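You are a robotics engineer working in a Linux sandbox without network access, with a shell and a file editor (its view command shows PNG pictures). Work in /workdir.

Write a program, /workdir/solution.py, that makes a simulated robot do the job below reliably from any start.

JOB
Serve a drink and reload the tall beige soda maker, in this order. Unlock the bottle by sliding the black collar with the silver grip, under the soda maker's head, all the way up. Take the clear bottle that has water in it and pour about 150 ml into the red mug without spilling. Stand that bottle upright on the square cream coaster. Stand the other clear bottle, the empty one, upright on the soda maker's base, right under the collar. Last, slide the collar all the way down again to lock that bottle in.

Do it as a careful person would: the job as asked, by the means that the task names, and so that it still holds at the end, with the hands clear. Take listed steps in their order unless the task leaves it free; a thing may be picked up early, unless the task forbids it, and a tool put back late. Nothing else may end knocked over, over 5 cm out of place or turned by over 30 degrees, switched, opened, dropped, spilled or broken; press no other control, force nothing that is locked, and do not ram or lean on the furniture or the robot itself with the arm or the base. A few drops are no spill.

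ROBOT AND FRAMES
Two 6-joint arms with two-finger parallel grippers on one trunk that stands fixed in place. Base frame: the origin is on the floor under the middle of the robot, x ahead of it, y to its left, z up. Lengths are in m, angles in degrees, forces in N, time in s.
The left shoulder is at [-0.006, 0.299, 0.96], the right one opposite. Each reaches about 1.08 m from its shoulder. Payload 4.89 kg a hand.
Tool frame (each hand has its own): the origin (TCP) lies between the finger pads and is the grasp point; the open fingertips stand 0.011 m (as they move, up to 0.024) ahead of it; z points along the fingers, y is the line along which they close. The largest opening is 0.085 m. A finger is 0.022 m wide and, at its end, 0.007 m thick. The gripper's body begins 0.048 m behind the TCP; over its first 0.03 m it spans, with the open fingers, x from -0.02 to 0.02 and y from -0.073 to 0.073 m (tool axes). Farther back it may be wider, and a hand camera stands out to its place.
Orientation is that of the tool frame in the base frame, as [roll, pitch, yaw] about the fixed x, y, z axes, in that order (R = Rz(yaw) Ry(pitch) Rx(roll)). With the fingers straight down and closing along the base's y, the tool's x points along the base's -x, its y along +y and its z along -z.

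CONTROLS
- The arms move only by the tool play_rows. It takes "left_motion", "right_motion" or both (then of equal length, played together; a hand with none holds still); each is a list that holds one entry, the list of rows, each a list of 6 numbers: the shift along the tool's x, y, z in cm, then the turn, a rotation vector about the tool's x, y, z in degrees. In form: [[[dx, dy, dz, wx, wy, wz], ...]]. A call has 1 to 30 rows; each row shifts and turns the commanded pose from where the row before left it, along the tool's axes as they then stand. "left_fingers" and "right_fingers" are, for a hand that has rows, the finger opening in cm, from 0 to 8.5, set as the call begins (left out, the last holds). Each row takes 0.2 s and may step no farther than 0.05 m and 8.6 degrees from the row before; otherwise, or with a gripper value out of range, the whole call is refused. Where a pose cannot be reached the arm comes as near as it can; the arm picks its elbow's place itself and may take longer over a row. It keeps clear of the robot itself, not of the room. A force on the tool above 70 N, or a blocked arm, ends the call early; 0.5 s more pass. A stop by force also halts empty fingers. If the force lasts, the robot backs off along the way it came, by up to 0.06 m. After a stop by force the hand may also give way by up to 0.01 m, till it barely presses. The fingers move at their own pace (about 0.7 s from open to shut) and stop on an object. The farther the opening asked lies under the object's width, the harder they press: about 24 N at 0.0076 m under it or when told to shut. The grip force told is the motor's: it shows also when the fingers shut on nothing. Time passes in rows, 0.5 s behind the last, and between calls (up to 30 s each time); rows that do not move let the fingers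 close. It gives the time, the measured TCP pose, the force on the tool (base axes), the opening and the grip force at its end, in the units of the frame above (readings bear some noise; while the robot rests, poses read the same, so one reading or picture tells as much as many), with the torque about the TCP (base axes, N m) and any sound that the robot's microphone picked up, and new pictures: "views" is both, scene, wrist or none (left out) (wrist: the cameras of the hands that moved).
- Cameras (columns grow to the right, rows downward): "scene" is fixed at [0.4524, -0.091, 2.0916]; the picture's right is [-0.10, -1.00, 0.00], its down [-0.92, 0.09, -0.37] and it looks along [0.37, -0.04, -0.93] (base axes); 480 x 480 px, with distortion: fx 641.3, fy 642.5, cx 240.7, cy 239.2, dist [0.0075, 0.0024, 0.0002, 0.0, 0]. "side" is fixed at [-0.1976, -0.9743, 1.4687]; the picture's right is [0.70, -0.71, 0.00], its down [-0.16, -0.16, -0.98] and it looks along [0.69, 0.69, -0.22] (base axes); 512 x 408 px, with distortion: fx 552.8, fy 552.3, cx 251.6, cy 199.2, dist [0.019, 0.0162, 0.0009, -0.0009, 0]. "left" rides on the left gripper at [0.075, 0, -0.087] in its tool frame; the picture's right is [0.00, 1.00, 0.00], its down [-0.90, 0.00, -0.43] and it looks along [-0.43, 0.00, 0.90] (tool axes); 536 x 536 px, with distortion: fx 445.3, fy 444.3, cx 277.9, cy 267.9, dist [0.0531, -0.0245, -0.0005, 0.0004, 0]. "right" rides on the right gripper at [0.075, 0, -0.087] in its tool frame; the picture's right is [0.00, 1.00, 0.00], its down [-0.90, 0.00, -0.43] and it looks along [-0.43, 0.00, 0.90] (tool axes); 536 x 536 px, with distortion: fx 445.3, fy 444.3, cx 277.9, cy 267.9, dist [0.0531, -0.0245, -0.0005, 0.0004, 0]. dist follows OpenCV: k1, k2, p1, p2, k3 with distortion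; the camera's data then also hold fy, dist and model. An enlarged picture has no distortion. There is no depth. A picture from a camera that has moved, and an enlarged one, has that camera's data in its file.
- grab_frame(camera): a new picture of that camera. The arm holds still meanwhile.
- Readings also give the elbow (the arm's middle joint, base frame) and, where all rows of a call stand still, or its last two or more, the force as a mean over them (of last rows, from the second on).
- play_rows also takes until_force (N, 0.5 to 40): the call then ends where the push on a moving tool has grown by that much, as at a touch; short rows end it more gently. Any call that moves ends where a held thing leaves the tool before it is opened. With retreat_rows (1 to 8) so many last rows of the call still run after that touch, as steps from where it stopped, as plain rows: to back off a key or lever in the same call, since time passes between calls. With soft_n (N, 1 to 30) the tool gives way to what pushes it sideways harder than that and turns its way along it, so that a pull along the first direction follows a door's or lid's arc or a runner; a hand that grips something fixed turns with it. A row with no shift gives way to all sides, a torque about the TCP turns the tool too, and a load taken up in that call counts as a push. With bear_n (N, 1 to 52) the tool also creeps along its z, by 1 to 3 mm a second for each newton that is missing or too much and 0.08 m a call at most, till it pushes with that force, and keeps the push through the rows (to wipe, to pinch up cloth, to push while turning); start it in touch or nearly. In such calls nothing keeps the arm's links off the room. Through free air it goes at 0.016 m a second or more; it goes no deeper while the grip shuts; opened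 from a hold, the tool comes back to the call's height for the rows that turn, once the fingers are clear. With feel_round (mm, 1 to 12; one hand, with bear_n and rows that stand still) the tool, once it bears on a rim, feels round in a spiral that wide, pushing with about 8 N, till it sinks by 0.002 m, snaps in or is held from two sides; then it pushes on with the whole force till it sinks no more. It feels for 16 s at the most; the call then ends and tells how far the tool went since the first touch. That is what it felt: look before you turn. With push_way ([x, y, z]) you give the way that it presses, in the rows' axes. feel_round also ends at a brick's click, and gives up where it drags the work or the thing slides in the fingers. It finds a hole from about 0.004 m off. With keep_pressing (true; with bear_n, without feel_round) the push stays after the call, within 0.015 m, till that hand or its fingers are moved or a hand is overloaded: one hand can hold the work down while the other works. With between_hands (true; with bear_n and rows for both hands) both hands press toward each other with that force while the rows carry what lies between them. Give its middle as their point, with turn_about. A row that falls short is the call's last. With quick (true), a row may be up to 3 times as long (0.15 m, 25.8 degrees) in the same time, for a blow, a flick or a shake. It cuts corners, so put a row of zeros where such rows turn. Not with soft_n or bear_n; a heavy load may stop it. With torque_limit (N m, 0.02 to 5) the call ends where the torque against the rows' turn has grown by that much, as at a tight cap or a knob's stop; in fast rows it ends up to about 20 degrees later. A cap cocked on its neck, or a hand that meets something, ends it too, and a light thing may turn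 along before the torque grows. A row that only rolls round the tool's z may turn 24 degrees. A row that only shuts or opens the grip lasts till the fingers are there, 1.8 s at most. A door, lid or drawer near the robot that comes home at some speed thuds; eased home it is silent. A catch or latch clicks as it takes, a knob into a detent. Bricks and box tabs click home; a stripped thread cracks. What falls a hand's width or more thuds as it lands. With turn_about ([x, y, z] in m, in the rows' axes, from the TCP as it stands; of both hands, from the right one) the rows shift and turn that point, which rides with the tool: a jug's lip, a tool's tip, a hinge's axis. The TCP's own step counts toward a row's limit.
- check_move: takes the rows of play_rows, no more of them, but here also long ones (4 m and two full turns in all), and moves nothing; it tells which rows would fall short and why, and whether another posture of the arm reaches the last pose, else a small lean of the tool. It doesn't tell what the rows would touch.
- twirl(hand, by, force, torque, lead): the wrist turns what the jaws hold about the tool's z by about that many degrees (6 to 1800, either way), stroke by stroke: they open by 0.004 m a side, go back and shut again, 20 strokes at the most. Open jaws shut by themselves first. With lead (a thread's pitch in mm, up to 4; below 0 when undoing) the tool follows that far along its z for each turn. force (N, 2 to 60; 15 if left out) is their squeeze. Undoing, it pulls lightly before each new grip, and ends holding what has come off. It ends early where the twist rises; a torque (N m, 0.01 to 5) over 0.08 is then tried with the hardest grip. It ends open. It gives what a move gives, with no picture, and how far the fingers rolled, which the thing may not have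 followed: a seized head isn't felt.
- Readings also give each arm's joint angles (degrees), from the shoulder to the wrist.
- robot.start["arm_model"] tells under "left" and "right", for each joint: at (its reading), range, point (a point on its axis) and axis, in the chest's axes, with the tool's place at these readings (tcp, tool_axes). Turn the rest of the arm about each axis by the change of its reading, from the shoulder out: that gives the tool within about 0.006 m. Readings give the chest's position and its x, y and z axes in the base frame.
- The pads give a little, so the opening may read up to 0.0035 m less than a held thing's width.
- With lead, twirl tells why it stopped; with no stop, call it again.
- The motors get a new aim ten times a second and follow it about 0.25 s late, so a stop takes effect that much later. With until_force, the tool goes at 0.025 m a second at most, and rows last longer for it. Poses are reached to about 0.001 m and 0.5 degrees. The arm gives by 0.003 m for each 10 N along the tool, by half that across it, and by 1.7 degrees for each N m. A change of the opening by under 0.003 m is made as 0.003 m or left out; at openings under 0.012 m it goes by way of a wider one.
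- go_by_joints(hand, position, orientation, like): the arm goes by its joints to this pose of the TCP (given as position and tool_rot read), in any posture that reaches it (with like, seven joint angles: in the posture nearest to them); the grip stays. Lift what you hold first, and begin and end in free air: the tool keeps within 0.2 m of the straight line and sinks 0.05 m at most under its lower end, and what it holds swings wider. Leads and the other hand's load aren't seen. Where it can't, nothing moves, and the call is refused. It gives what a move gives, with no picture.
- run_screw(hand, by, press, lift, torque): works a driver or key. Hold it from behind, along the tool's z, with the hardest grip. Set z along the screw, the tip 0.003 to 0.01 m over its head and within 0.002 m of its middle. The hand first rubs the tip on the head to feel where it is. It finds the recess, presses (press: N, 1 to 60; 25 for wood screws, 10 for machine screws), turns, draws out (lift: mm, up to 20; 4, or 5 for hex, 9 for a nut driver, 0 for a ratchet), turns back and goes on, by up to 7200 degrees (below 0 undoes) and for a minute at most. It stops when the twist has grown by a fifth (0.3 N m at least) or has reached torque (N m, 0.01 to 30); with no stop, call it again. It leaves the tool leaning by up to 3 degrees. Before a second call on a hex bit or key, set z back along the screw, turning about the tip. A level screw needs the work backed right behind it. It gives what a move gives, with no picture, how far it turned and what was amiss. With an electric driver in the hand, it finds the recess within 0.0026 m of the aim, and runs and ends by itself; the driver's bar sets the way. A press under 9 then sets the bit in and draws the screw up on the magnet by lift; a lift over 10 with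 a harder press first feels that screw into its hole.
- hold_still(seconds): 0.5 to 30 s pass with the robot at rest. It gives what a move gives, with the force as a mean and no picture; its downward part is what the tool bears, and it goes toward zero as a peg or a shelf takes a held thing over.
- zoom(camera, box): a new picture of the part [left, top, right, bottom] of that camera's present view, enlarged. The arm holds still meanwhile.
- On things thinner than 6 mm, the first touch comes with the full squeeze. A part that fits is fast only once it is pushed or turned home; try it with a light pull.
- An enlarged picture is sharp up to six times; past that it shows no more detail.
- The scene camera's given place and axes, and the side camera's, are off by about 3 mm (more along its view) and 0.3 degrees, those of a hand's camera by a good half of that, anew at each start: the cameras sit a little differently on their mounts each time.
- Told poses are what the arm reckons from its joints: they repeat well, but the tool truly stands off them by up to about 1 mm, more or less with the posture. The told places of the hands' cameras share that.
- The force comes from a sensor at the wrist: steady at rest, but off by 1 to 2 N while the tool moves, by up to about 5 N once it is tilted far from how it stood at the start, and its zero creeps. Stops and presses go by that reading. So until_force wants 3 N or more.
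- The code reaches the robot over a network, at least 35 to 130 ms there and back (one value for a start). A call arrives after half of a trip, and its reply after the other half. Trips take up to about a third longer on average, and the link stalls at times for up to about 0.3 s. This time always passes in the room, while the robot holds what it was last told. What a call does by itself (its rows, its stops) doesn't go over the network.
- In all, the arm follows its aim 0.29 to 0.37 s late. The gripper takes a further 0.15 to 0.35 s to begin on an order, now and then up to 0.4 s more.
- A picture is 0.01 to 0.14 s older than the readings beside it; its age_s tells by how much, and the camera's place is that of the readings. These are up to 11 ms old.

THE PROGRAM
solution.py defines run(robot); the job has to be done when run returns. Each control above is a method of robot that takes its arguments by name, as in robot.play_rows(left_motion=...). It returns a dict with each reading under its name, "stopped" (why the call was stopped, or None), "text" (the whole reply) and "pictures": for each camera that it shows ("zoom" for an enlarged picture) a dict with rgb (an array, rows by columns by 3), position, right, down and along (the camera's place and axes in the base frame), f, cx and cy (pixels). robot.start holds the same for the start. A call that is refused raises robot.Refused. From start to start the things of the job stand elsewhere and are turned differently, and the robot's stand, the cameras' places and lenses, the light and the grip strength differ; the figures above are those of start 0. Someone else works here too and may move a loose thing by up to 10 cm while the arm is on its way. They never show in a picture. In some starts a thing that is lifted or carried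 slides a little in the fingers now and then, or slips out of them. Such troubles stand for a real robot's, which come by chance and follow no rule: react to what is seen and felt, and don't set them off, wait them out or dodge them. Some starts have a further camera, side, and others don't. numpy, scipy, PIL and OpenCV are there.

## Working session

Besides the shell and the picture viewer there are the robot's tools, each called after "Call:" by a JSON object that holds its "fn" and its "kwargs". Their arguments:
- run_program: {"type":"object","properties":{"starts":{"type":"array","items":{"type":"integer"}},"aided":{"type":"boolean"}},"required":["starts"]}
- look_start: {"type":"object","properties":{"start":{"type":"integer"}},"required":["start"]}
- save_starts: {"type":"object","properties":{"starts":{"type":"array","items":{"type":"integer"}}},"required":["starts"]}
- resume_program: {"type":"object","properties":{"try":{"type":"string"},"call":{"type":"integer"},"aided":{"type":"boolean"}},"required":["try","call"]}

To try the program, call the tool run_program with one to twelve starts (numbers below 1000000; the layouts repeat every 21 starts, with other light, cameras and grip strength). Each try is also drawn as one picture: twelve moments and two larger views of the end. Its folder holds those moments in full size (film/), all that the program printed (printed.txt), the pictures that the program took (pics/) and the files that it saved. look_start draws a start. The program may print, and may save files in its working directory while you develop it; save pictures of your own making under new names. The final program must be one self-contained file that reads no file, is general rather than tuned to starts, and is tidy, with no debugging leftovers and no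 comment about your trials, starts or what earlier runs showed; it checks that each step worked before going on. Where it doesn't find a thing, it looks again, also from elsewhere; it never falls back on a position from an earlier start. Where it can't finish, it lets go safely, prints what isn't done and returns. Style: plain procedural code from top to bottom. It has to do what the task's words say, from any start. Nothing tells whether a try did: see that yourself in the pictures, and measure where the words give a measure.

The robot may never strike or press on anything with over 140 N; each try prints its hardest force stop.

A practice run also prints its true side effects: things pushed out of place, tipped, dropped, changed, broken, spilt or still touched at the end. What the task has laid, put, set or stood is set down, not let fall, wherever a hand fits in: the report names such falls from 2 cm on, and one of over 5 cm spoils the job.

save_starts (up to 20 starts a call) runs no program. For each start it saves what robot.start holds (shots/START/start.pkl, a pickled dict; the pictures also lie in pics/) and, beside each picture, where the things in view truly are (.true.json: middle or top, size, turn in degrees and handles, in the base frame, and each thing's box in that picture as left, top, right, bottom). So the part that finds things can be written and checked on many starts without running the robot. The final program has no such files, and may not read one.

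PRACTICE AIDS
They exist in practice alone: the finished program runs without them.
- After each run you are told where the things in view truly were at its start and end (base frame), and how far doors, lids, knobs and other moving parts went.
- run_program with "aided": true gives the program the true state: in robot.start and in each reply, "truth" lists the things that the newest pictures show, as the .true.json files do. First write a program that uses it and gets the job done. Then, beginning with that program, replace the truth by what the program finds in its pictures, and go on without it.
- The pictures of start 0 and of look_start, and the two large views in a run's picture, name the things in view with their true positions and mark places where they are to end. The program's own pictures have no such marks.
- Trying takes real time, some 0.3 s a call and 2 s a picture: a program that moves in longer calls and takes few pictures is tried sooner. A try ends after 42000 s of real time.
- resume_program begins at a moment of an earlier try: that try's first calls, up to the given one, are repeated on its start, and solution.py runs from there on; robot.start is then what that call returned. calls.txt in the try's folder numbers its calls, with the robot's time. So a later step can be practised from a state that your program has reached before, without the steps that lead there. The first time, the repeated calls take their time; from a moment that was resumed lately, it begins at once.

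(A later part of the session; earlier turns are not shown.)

```bash
cd /workdir/dev && ls && cat build.sh && wc -l p1.py p2.py p3.py dbg.py && cat p1.py
```

```text
a.txt
acc.pkl
b.txt
base.py
build.sh
cam.py
data.py
dbg.py
exp.py
fit0.pkl
fit1.pkl
g.png
g2.png
grid.py
holds.pkl
holds.py
kin.py
layouts.pkl
m1.png
m2.png
m3.png
mont.py
p1.py
p2.py
p3.py
plot.py
rp.py
slides.py
sol.py
summ.py
t1.py
t10.py
t11.py
t12.py
t13.py
t14.py
t15.py
t16.py
t17.py
t18.py
t2.py
t3.py
t4.py
t5.py
t6.py
t7.py
t8.py
t9.py
tplan.py
views.pkl
views.py
vis.py
#!/bin/bash
cd /workdir/dev
if [ "$1" = final ]; then cat p1.py p2.py p3.py | grep -v '#DBG' > ../solution.py; else cat p1.py p2.py p3.py dbg.py > ../solution.py; fi
cat p1.py p2.py p3.py dbg.py > sol.py
python -c "import ast;ast.parse(open('/workdir/solution.py').read())"
  381 p1.py
  211 p2.py
  512 p3.py
   67 dbg.py
 1171 total
"""Serve a drink from the soda maker's bottle and reload the maker with the empty one.

Things are found by fitting their outlines to the camera pictures, and every move is
checked against a simple model of what stands on the counter. All that is known about the
robot and the things is kept in one dict, `job`. A pose is a pair (position, axes).
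"""
import heapq
import itertools
import time
import warnings

import cv2
import numpy as np
from scipy.optimize import minimize
from scipy.spatial.transform import Rotation

# Heights over the floor (m).
COUNTER = 0.900
COASTER_TOP = 0.905
SEAT_TOP = 0.920
GRIP_DOWN = 1.164           # the collar's silver grip, locked
COLLAR_TRAVEL = 0.046

# The bottle: outer radius by height over its foot, and the inside (m).
PROFILE = ([0.0, 0.15, 0.2, 0.223], [0.039, 0.039, 0.0175, 0.0175])
BORE = 0.0365
FLOOR = 0.004
LIP = (0.0175, 0.223)
SERVING = 150.0             # ml

UP = np.array([0.0, 0.0, 1.0])
OTHER = {'left': 'right', 'right': 'left'}
# An arm is (hand, wrist): its wrist joint lies over the tool, or under it, which reaches farther.
OVER, UNDER = 1, -1
CAMERA_ROLL = {OVER: 0, UNDER: 180}
PARK = {OVER: np.array([0.47, 0.185, 1.38]), UNDER: np.array([0.52, 0.185, 1.42])}      # the left hand's
OPEN = 0.085
STAND_OFF = 0.08


# ---------------------------------------------------------------- geometry

def turn(axis, degrees):
    return Rotation.from_rotvec(np.asarray(axis, float) * np.radians(degrees)).as_matrix()


def ahead(heading):
    return np.array([np.cos(np.radians(heading)), np.sin(np.radians(heading)), 0.0])


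def tool_axes(heading, pitch=0, roll=0):
    """Fingers along the heading and pitched down; without roll the camera is on top."""
    level = np.array([[0.0, 0.0, 1.0], [0.0, -1.0, 0.0], [1.0, 0.0, 0.0]])
    return turn(UP, heading) @ turn([0, 1, 0], pitch) @ level @ turn(UP, roll)


def shifted(pose, by):
    return pose[0] + by, pose[1]


def rings(*circles, step=10):
    """Points on level circles, each given as (radius, height)."""
    a = np.radians(np.arange(0, 360, step))
    return np.vstack([np.c_[r * np.cos(a), r * np.sin(a), z + 0 * a] for r, z in circles])


def grid(xs, ys, zs):
    return np.stack(np.meshgrid(xs, ys, zs, indexing='ij'), -1).reshape(-1, 3).astype(float)


def between(a, b, shares):
    """Positions and axes at these shares of the straight way from pose a to pose b."""
    spin = Rotation.from_matrix(a[1].T @ b[1]).as_rotvec()
    return (a[0] + np.outer(shares, b[0] - a[0]),
            a[1] @ Rotation.from_rotvec(np.outer(shares, spin)).as_matrix())


def steps_between(a, b, metres, degrees):
    angle = np.degrees(np.arccos(np.clip((np.trace(a[1].T @ b[1]) - 1) / 2, -1, 1)))
    return int(max(1, np.ceil(np.linalg.norm(b[0] - a[0]) / metres), np.ceil(angle / degrees)))


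def side_hold(wrist, height, pitch, depth):
    """Pose, in the tool frame, of a bottle gripped this high over its foot and short of its axis."""
    axes = tool_axes(0, pitch, CAMERA_ROLL[wrist]).T
    return axes @ np.array([depth, 0.0, -height]), axes


def hand_for(hold, foot, axes):
    """The hand's pose that gives a held bottle this foot and these axes."""
    tool = axes @ hold[1].T
    return foot - tool @ hold[0], tool


# ---------------------------------------------------------------- room to move

def arm_balls(arm, places, axes, opening):
    """Balls (centres, radii) that cover hand and forearm, and the reach to spare at each pose."""
    finger = opening / 2 + 0.006
    knuckle = 0.042 + 0.14 * opening
    balls = [(0, s * y, z, r) for s in (1, -1) for y, z, r in (
        (finger, 0.006, 0.011), (finger, -0.008, 0.011), (finger + 0.003, -0.023, 0.012),
        (knuckle, -0.048, 0.021), (knuckle - 0.002, -0.075, 0.022))]
    balls = np.array(balls + [
        (0, 0, -0.08, 0.03), (0, 0, -0.115, 0.041), (0, 0, -0.155, 0.043), (0, 0, -0.2, 0.047),
        (0, 0, -0.242, 0.052), (-0.04, 0, -0.1, 0.025), (0.05, 0, -0.11, 0.025),
        (0.081, 0.008, -0.1, 0.024), (0.081, -0.008, -0.1, 0.024)])
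    centres = places[:, None] + balls[:, :3] @ axes.transpose(0, 2, 1)

    mirror = np.array([1.0, 1.0 if arm[0] == 'right' else -1.0, 1.0])
    base = np.array([0.06, -0.42, 0.96])
    upper, fore, offset = 0.425, 0.392, 0.134
    along = axes[:, :, 2] * mirror
    wrist = places * mirror - 0.242 * along - base
    out = np.hypot(wrist[:, 0], wrist[:, 1])
    pan = np.arctan2(wrist[:, 1], wrist[:, 0]) - np.arcsin(offset / np.maximum(out, offset))
    forward = np.c_[np.cos(pan), np.sin(pan), 0 * pan]
    inward = np.c_[-np.sin(pan), np.cos(pan), 0 * pan]
    rise = arm[1] * np.cross(along, inward)
    bend = np.linalg.norm(rise, axis=1)
    joint = wrist + 0.1 * rise / np.maximum(bend, 1e-6)[:, None]
    end = joint - offset * inward
    span = np.linalg.norm(end, axis=1)
    lift = np.arctan2(end[:, 2], (end * forward).sum(1)) + np.arccos(
        np.clip((upper ** 2 + span ** 2 - fore ** 2) / (2 * upper * span), -1, 1))
    elbow = upper * (np.cos(lift)[:, None] * forward + np.outer(np.sin(lift), UP))
    links = [joint, (joint + end) / 2] + [end + k * (elbow - end) for k in np.arange(0, 1, 0.18)]
    links = (np.stack(links, 1) + base) * mirror
    nod = (np.arctan2(((end - elbow) * forward).sum(1), (end - elbow)[:, 2])
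           - np.arctan2(rise[:, 2], -(rise * forward).sum(1)))
    spare = np.min([upper + fore - 0.008 - span, out - 0.2, 0.2 * (bend - 0.3),
                    0.5 * (along * forward).sum(1), 0.2 * (nod + np.radians(64))], axis=0)
    return (np.concatenate([centres, links], 1),
            np.r_[balls[:, 3], np.full(links.shape[1], 0.055)], spare)


def present_balls(job, hand):
    place, axes = job['pose'][hand]
    centres, radii, _ = arm_balls((hand, job['wrist'][hand]), place[None], axes[None], job['opening'][hand])
    return centres[0], radii


def obstacles(job, hand, without=()):
    """Upright boxes with round corners: x, y, half length, half width, radius, bottom, top."""
    def post(place, radius, top, bottom=COUNTER):
        return [place[0], place[1], 0, 0, radius, bottom, top]

    x, y = job['maker'][:2]
    grip = GRIP_DOWN + job['raised']
    boxes = [[1.0, 0, 0.4, 2, 0, 0, COUNTER], [1.7, 0, 0.5, 2, 0, 0, 3], [0, 1.25, 2, 0.5, 0, 0, 3],
             [x + 0.045, y, 0.11, 0.055, 0.005, COUNTER, SEAT_TOP],
             [x + 0.105, y, 0.035, 0.035, 0.01, COUNTER, 1.3],
             [x + 0.0125, y, 0.0425, 0.033, 0.015, 1.232, 1.312],
             post(job['mug'], 0.041, 0.986),
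             post(job['mug'] + 0.058 * ahead(job['handle']), 0.022, 0.973),
             post(job['coaster'], 0.06, COASTER_TOP)]
    if 'collar' not in without:
        boxes += [post((x, y), 0.024, 1.24, grip - 0.02),
                  [x - 0.03, y, 0.028, 0.03, 0.005, grip - 0.005, grip + 0.005]]
    for name in {'full', 'empty'} - set(without) - {job['held']}:
        boxes += [post(job[name], radius, job[name][2] + top)
                  for radius, top in ((0.04, 0.165), (0.033, 0.185), (0.024, 0.2), (0.018, 0.224))]
    if 'jug' in job:
        boxes += [post(job['jug'], 0.055, 1.032), post(job['jug'], 0.095, 1.02, 0.92)]
    if 'press' in job:
        x, y = job['press'][:2]
        boxes += [post((x, y), 0.053, 1.052), [x + 0.005, y, 0.125, 0.08, 0, COUNTER, 0.917],
                  [x - 0.03, y - 0.125, 0.045, 0, 0.042, COUNTER, 0.942],
                  [x + 0.06, y, 0.08, 0, 0.04, 1.1, 1.4], [x + 0.1, y, 0.03, 0.03, 0, COUNTER, 1.2]]
    centres, radii = present_balls(job, OTHER[hand])
    boxes += [post(c, r + 0.025, c[2] + r + 0.025, c[2] - r - 0.025) for c, r in zip(centres, radii)]
    return np.array(boxes)


SKIN = rings(*[(np.interp(z, *PROFILE) + 0.001, z)
               for z in (0, 0.04, 0.08, 0.12, 0.15, 0.175, 0.2, 0.223)], step=30)


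def risk(arm, way, boxes, hold=None, opening=OPEN, leaving=False):
    """How near a way through poses comes to things and to the arm's limits; inf if it fails.

    A hand that is leaving a tight place may be as near to things as it is at first.
    """
    parts = [between(a, b, np.linspace(0, 1, steps_between(a, b, 0.015, 6) + 1))
             for a, b in zip(way, way[1:])]
    places, axes = (np.concatenate(part) for part in zip(*parts))
    centres, radii, spare = arm_balls(arm, places, axes, opening)
    if spare.min() < (min(0, spare[0]) if leaving else 0):
        return np.inf
    if hold is not None:
        skin = places[:, None] + (SKIN @ hold[1].T + hold[0]) @ axes.transpose(0, 2, 1)
        centres, radii = np.concatenate([centres, skin], 1), np.r_[radii, np.zeros(len(SKIN))]
    x, y, z = centres.astype(np.float32).transpose(2, 0, 1)[..., None]
    bx, by, length, width, radius, bottom, top = boxes.astype(np.float32).T
    beside = np.hypot(np.maximum(abs(x - bx) - length, 0), np.maximum(abs(y - by) - width, 0)) - radius
    over = np.maximum(z - top, bottom - z)
    gaps = np.hypot(np.maximum(beside, 0), np.maximum(over, 0)) + np.minimum(np.maximum(beside, over), 0)
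    gaps = (gaps - radii[:, None]).min(1)
    if (gaps < (np.minimum(0.002, gaps[0] - 0.0005) if leaving else 0.002)).any():
        return np.inf
    return float(np.exp(-np.r_[gaps.min(0), spare.min() + 0.01].clip(0) / 0.01).sum())


def route(arm, start, goal, boxes, hold=None, opening=OPEN):
    """A short, roomy way from start to goal, by poses behind and over both; None without one."""
    nodes = [start, goal]
    for pose in (start, goal):
        heading = np.degrees(np.arctan2(pose[1][1, 2], pose[1][0, 2]))
        backs = [0 * UP] + [-far * ahead(heading + side)
                            for far in (0.05, 0.13) for side in (0, 40, -40, 80, -80)]
        lifts = {0.0, 0.04, max(0.0, 1.15 - pose[0][2]), max(0.0, 1.29 - pose[0][2])}
        nodes += [shifted(pose, back + lift * UP) for back in backs for lift in sorted(lifts)
                  if lift or back.any()]
    places = np.array([node[0] for node in nodes])
    length = np.linalg.norm(places[:, None] - places, axis=2) + 0.06
    rest = np.r_[length[0, 1], 0, length[2:, 1]]
    queue, done = [(0.0, 0.0, True, [0])], set()
    while queue:
        _, cost, checked, path = heapq.heappop(queue)
        node = path[-1]
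        if node in done:
            continue
        if not checked:
            cost += 1.5 * risk(arm, [nodes[i] for i in path[-2:]], boxes, hold, opening, len(path) == 2)
            if np.isfinite(cost):
                heapq.heappush(queue, (cost + rest[node], cost, True, path))
            continue
        if node == 1:
            return [nodes[i] for i in path[1:]]
        done.add(node)
        for i in set(range(len(nodes))) - done:
            total = cost + length[node, i]
            heapq.heappush(queue, (total + rest[i], total, False, path + [i]))
    return None


# ---------------------------------------------------------------- ways to work

HEADINGS = np.arange(-90, 91, 7.5)
# Grips on a bottle: (cost, arm, hold).
GRIPS = [(cost, (hand, wrist), side_hold(wrist, height, pitch, depth))
         for hand in OTHER for cost, wrist, height, pitch, depth in (
             (0.0, OVER, 0.11, 0, 0.002), (0.1, OVER, 0.13, 0, 0.002), (0.15, OVER, 0.125, 15, 0.004),
             (0.3, UNDER, 0.135, 30, 0.003), (0.3, UNDER, 0.13, 20, 0.003), (4.0, UNDER, 0.21, 45, 0.0))]


def collar_way(job, heading, pitch, roll, raised):
    """Up to the collar's grip, along with it to that height, and away."""
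    axes = tool_axes(heading, pitch, roll)
    grip = job['maker'] + [-0.058, 0, GRIP_DOWN - COUNTER] - 0.012 * axes[:, 2]
    start, end = (grip + job['raised'] * UP, axes), (grip + raised * UP, axes)
    return [shifted(start, -0.06 * ahead(heading)), start, end, shifted(end, -0.06 * ahead(heading))]


def grasp_way(foot, heading, hold):
    """The open hand's way up to a standing bottle."""
    pose = hand_for(hold, foot, turn(UP, heading))
    return [shifted(pose, -STAND_OFF * ahead(heading)), pose]


def setting_way(job, foot, heading, hold):
    """A held bottle's way to just over its place: from in front on the maker, else from above."""
    pose = hand_for(hold, foot + 0.018 * UP, turn(UP, heading))
    on_maker = np.linalg.norm((foot - job['maker'])[:2]) < 0.05
    return [shifted(pose, -0.1 * ahead(heading) if on_maker else 0.03 * UP), pose]


def pouring_way(job, heading, side, hold, tilts):
    """Poses that tip the bottle to one side with its lip close over the mug."""
    way = []
    for tilt in tilts:
        axes = turn(ahead(heading), side * tilt) @ turn(UP, heading)
        back = np.interp(tilt, [0, 30, 60, 76], [0.08, 0.04, 0.017, 0.014])
        height = np.interp(tilt, [0, 30, 60, 70, 76], [0.335, 0.27, 0.165, 0.12, 0.102])
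        lip = job['mug'] + back * ahead(heading + 90 * side) + height * UP
        way.append(hand_for(hold, lip - axes @ [0, -side * LIP[0], LIP[1]], axes))
    return way


def ranked(choices):
    return sorted((choice for choice in choices if np.isfinite(choice[0])), key=lambda choice: choice[0])


def collar_choices(job, raised):
    """Ways to slide the collar, best first: (cost, arm, heading, pitch, roll)."""
    choices = []
    for hand in OTHER:
        arm, boxes = (hand, OVER), obstacles(job, hand, ['collar'])
        for heading, pitch, roll in itertools.product(np.arange(-30, 31, 10), (0, 15, 25), (90, -90)):
            way = collar_way(job, heading, pitch, roll, raised)
            cost = risk(arm, way[:2], boxes, opening=0.024) + risk(arm, way[1:], boxes, opening=0.016)
            choices.append((cost + abs(heading) / 150 + pitch / 100, arm, heading, pitch, roll))
    return ranked(choices)


def standing_choices(job, name, foot, arm, hold):
    """Ways to take a bottle up from this place or to stand it there: (cost, heading)."""
    boxes = obstacles(job, arm[0], [name])
    return ranked((risk(arm, grasp_way(foot, heading, hold), boxes) + abs(heading) / 1000
                   + risk(arm, setting_way(job, foot, heading, hold), boxes, hold), heading)
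                  for heading in HEADINGS)


def pouring_choices(job, arm, hold):
    """Ways to pour: (cost, heading, side)."""
    boxes = obstacles(job, arm[0], ['full'])
    return ranked((risk(arm, pouring_way(job, heading, side, hold, (0, 30, 60, 70, 76, 94)), boxes, hold)
                   + abs(heading) / 1000, heading, side) for heading in HEADINGS for side in (1, -1))


def grip_costs(job, name, foot):
    """For each grip, the cost of standing the bottle at this place, or of pouring for None."""
    costs = []
    for _, arm, hold in GRIPS:
        if foot is None:
            choices = pouring_choices(job, arm, hold) if arm[1] == OVER else []
        else:
            choices = standing_choices(job, name, foot, arm, hold)
        costs.append(choices[0][0] if choices else np.inf)
    return np.array(costs)


def free_spots(job, name):
    """The roomiest places for a bottle on the front of the counter, within reach of both hands."""
    boxes = obstacles(job, 'left', [name])
    boxes = boxes[(boxes[:, 6] > COUNTER) & (boxes[:, 5] < 1.2)]
    spots = grid(np.arange(0.69, 0.87, 0.02), np.arange(-0.3, 0.13, 0.02), [COUNTER])
    beyond = np.maximum(abs(spots[:, None, :2] - boxes[:, :2]) - boxes[:, 2:4], 0)
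    room = (np.linalg.norm(beyond, axis=2) - boxes[:, 4]).min(1)
    chosen = []
    for i in np.argsort(-room):
        if room[i] > 0.055 and all(np.linalg.norm(spots[i] - spot) > 0.06 for spot in chosen):
            chosen.append(spots[i])
    return chosen[:6]


def uses_of(job, name):
    """What a bottle still has to do: None for the pouring, then the place where it is to stand."""
    if name == 'empty':
        return [job['maker'] + (SEAT_TOP - COUNTER) * UP]
    return [None] * (not job['served']) + [job['coaster'] + (COASTER_TOP - COUNTER) * UP]


def grip_plans(job, name, uses, start):
    """Grips for a bottle's uses, best first, given each one's cost so far: (cost, grip, spot).

    A spot is where to stand the bottle first and take it anew, if the grip serves badly as it is.
    """
    own = np.array([grip[0] for grip in GRIPS])
    steps = [grip_costs(job, name, use) for use in uses]
    spots = free_spots(job, name) if (start + sum(steps)).min() > 3.0 else []
    stops = [grip_costs(job, name, spot) for spot in spots]
    rest = 0
    for step in reversed(steps):
        ways = np.array([step + rest] + [stop + 0.5 + (own + stop + step + rest).min() for stop in stops])
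        rest = ways.min(0)
    return ranked((cost, grip, ([None] + spots)[way])
                  for grip, (cost, way) in enumerate(zip(start + rest, ways.argmin(0))))


def taking_plans(job, name, uses):
    return grip_plans(job, name, uses, [grip[0] for grip in GRIPS] + grip_costs(job, name, job[name]))


def spot_aside(job):
    """Where to stand the empty bottle beforehand if the full one will shut it in; else None."""
    def cost(state, name):
        choices = taking_plans(state, name, uses_of(state, name))
        return choices[0][0] if choices else np.inf

    def total(spot):
        now = dict(job, empty=spot)
        return cost(now, 'full') + cost(dict(now, full=uses_of(job, 'full')[-1]), 'empty')

    staying = total(job['empty'])
    if staying < 7.0:
        return None
    start = grip_costs(job, 'empty', job['empty'])
    choices = ranked(((start + grip_costs(job, 'empty', spot)).min() + total(spot), spot)
                     for spot in free_spots(job, 'empty')[:4])
    return choices[0][1] if choices and choices[0][0] < staying else None
```

```bash
cd /workdir/dev && cat p2.py
```

```text
# ---------------------------------------------------------------- seeing

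# A model is a list of convex parts: (points, tests, parts that hide its outline). A test weighs
# how log red, green and blue change from outside the outline to at least some depth (m) inside.
GLASS = [((-3.0, 0.0, 0.0), 0.0), ((-9.0, 4.5, 4.5), 0.012)]
DARK = [((-0.5, -0.5, -0.5), 0.0)]
PALE = [((-2.5, 0.0, 2.5), 0.005), ((0.0, 0.0, 2.0), 0.0)]
GREY = [((-3.0, 3.0, 0.0), 0.0)]
RED = [((3.0, -3.0, 0.0), 0.0), ((5.0, -7.5, 2.5), 0.005)]

BODY = rings((0.035, 0.0), (0.039, 0.012), (0.039, 0.15), (0.0175, 0.2))
NECK = rings((0.0175, 0.2), (0.0175, 0.223))
BOTTLE = [(BODY, GLASS, [NECK]), (NECK, GLASS, [BODY])]
COLLAR = [(rings((0.024, 0.245), (0.024, 0.279)), DARK, [])]
GAS_KEY = [(rings((0.02, 0.4), (0.02, 0.41)) + [0.015, 0, 0], DARK, [])]
MUG_BODY = rings((0.036, 0.0), (0.04, 0.01), (0.04, 0.085))
MODELS = {
    'mug': [(rings((0.0365, 0.085)), GREY, []), (MUG_BODY, RED, [rings((0.043, 0.085))])],
    'coaster': [(grid([-0.045, 0.045], [-0.045, 0.045], [0.0, 0.005]), PALE, [])],
    'press': [(rings((0.05, 0.148)), [((-2.5, 0.0, 2.5), 0.0)], [])],
    'jug': [(rings((0.044, 0.13)), PALE, []), (rings((0.044, 0.13), (0.05, 0.03), (0.045, 0.0)), PALE, [])],
    'full': BOTTLE, 'empty': BOTTLE}
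ENOUGH = {'maker': 0.7, 'mug': 0.5, 'coaster': 0.6, 'press': 0.9, 'jug': 0.35, 'full': 0.5, 'empty': 0.5}


def project(picture, points):
    rays = points - picture['position']
    depth = np.maximum(rays @ picture['along'], 0.005)
    x, y = rays @ picture['right'] / depth, rays @ picture['down'] / depth
    k1, k2, p1, p2, k3 = picture.get('dist', np.zeros(5))
    r = np.minimum(x * x + y * y, 1.0)
    bulge = 1 + r * (k1 + r * (k2 + r * k3))
    x, y = x * bulge + 2 * p1 * x * y + p2 * (r + 2 * x * x), y * bulge + p1 * (r + 2 * y * y) + 2 * p2 * x * y
    return np.stack([picture['cx'] + picture['f'] * x,
                     picture['cy'] + picture.get('fy', picture['f']) * y], -1).astype(np.float32)


def prepare(job, picture):
    """Add the log colours to a picture, blanked where the arms are in the way."""
    picture = {key: value if np.isscalar(value) else np.asarray(value)
               for key, value in picture.items() if value is not None}
    picture['log'] = cv2.GaussianBlur(np.log(picture['rgb'].astype(np.float32) + 6), (0, 0), 1.0)
    hidden = np.zeros(picture['rgb'].shape[:2], np.uint8)
    for hand in OTHER:
        for centre, radius in zip(*present_balls(job, hand)):
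            if (centre - picture['position']) @ picture['along'] > radius + 0.02:
                shell = centre + radius * BALL
                cv2.fillConvexPoly(hidden, cv2.convexHull(project(picture, shell)).astype(np.int32), 1)
    picture['log'][hidden > 0] = np.nan
    return picture


BALL = rings((0.5, -0.87), (0.87, -0.5), (1.0, 0.0), (0.87, 0.5), (0.5, 0.87), step=30)


def colours(picture, pixels):
    return cv2.remap(picture['log'], pixels.astype(np.float32), None, cv2.INTER_LINEAR,
                     borderValue=(np.nan,) * 3)


def outside(picture, points, part):
    """Which of the points show outside a convex part."""
    hull = cv2.convexHull(project(picture, part))
    return np.array([cv2.pointPolygonTest(hull, (float(u), float(v)), True) < 0.5
                     for u, v in project(picture, points)])


def outline(picture, part, count=72):
    """Points evenly along a convex part's outline, and the outward direction in the picture at each."""
    pixels = project(picture, part)
    hull = cv2.convexHull(pixels, returnPoints=False).ravel()
    hull = np.r_[hull, hull[0]]
    edges = np.diff(pixels[hull], axis=0)
    lengths = np.maximum(np.linalg.norm(edges, axis=1), 1e-6)
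    ends = np.r_[0, np.cumsum(lengths)]
    marks = (np.arange(count) + 0.5) * ends[-1] / count
    i = np.searchsorted(ends, marks) - 1
    share = ((marks - ends[i]) / lengths[i])[:, None]
    return (part[hull[i]] * (1 - share) + part[hull[i + 1]] * share,
            np.c_[edges[i, 1], -edges[i, 0]] / lengths[i, None])


def match(picture, model, place, shifts, gap, axes=np.eye(3)):
    """How well the model's outline shows, up to 1, at each shift from a place."""
    total, count = np.zeros(len(shifts)), 1e-6
    for part, tests, covers in model:
        points, normals = outline(picture, part @ axes.T + place)
        scale = picture['f'] / np.linalg.norm(points.mean(0) - picture['position'])
        for cover in covers:
            keep = outside(picture, points, cover @ axes.T + place)
            points, normals = points[keep], normals[keep]
            if not keep.any():
                break
        else:
            pixels = project(picture, points + shifts[:, None])
            around = colours(picture, pixels + max(1.3, gap * scale) * normals)
            steps = [(colours(picture, pixels - max(1.3, max(gap, depth) * scale) * normals) - around)
                     @ np.float32(weights) for weights, depth in tests]
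            total += np.nansum(np.tanh(np.min(steps, axis=0)), axis=1)
            count += len(points)
    return total / count


def square(radius, step):
    marks = np.arange(-radius, radius + 1e-9, step)
    return grid(marks, marks, [0.0])


def refine(pictures, model, place, axes=np.eye(3)):
    """Where the model fits best close to a place; near pictures count most."""
    for radius, step, gap in ((0.009, 0.0015, 0.003), (0.003, 0.0003, 0.0012)):
        shifts = square(radius, step)
        fit = sum(match(picture, model, place, shifts, gap, axes)
                  / np.linalg.norm(picture['position'] - place) for picture in pictures)
        place = place + shifts[fit.argmax()]
    return place


def model_of(job, name):
    if name == 'maker':
        return [(part + job['raised'] * UP, tests, covers) for part, tests, covers in COLLAR] + GAS_KEY
    return MODELS[name]


def search(job, name, pictures, tiles):
    """The place on these 10 cm tiles where a thing shows best: (score, place, axes)."""
    model, shifts = model_of(job, name), square(0.05, 0.005)
    others = [job[other] for other in ('full', 'empty', 'maker') if other in job and other != job['held']
              and other != name and {name, other} != {'full', 'maker'} and name != 'maker']
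    others = [place for place in others if np.linalg.norm((place - job.get(name, -UP))[:2]) > 0.03]
    best = (-np.inf, None, None)
    for tile, angle in itertools.product(tiles, range(0, 90, 10) if name == 'coaster' else [0]):
        axes = turn(UP, angle)
        scores = sum(match(picture, model, tile, shifts, 0.005, axes) for picture in pictures)
        for place in others:
            scores[np.linalg.norm((tile + shifts - place)[:, :2], axis=1) < 0.06] = -1
        if name in job:
            scores += 0.15 * (np.linalg.norm(tile + shifts - job[name], axis=1) < 0.015)
        if scores.max() > best[0]:
            best = (scores.max(), tile + shifts[scores.argmax()], axes)
    return best


def handle_heading(pictures, mug):
    """The side of the mug on which its red handle shows."""
    bar = grid([0.062, 0.073], [0.0], [0.03, 0.045, 0.06, 0.068])
    headings = np.arange(0, 360, 7.5)
    scores = np.zeros(len(headings))
    for picture, (i, heading) in itertools.product(pictures, enumerate(headings)):
        points = bar @ turn(UP, heading).T + mug
        redness = colours(picture, project(picture, points)[None])[0] @ [1.0, -1.5, 0.5]
        scores[i] += np.nansum(np.tanh(4 * (redness - 0.5)) * outside(picture, points, MUG_BODY + mug))
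    return headings[scores.argmax()]


def held_pose(job):
    place, axes = job['pose'][job['working']]
    return place + axes @ job['hold'][0], axes @ job['hold'][1]


def fit_hold(job, pictures):
    """The held bottle's slide (m, own axes) and swing between the pads (degrees), and the score."""
    foot, axes = held_pose(job)
    pads = job['pose'][job['working']]

    def pose(change):
        swing = turn(pads[1][:, 1], change[3] * 400)
        return pads[0] + swing @ (foot + axes @ change[:3] - pads[0]), swing @ axes

    def misfit(change, gap):
        place, turned = pose(change)
        return -sum(match(picture, BOTTLE, place, np.zeros((1, 3)), gap, turned)[0] for picture in pictures)

    starts = [np.array([0, 0, slide, swing / 400]) for slide in np.arange(-0.045, 0.02, 0.005)
              for swing in range(-15, 16, 5)]
    change = min(starts, key=lambda start: misfit(start, 0.005) + 0.5 * np.abs(start).sum())
    for gap in (0.004, 0.002):
        change = minimize(misfit, change, args=(gap,), method='Nelder-Mead', options={
            'initial_simplex': change + np.vstack([np.zeros(4), gap * np.eye(4)]),
            'xatol': 1e-4, 'fatol': 1e-3}).x
    return change * [1, 1, 1, 400], -misfit(change, 0.005)


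def water_in(picture, foot, volumes):
    """Which of these volumes (ml) an upright bottle holds, by the dark rim of its water; and the score."""
    levels = FLOOR + volumes / (np.pi * BORE ** 2 * 1e6)
    sight = np.degrees(np.arctan2(*(foot - picture['position'])[1::-1]))
    far = BORE * np.array([ahead(sight + angle) for angle in range(-60, 61, 4)])
    scores = 0
    for arc, under, over, weights in ((far, -0.0035, -0.0011, (3, 3, 2)), (far, -0.0011, 0.0013, (-8, 0, 8)),
                                      (-far, -0.0007, 0.001, (3, 3, 2))):
        lower, upper = (colours(picture, project(picture, foot + arc + np.multiply.outer(levels + lift, UP)[:, None]))
                        for lift in (under, over))
        scores = scores + np.nansum(np.tanh((lower - upper) @ weights), axis=1) / len(arc)
    dbg_scores(volumes, scores)  #DBG
    return volumes[scores.argmax()], scores.max()


def tilt_that_keeps(volume):
    """The tilt at which the bottle keeps just so many millilitres."""
    cell = 0.002
    across = np.arange(-0.04, 0.04, cell) + cell / 2
    x, y, z = grid(across, across, np.arange(FLOOR, LIP[1], cell) + cell / 2).T
    wall = PROFILE[1][0] - BORE
    inside = np.hypot(x, y) < np.interp(z, *PROFILE) - wall
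    tilts = np.radians(np.arange(100, 50, -1.0))
    kept = [((LIP[1] - z[inside]) * np.cos(tilt) > (LIP[0] - wall - x[inside]) * np.sin(tilt)).sum()
            for tilt in tilts]
    return np.degrees(np.interp(volume, np.array(kept) * cell ** 3 * 1e6, tilts))
```

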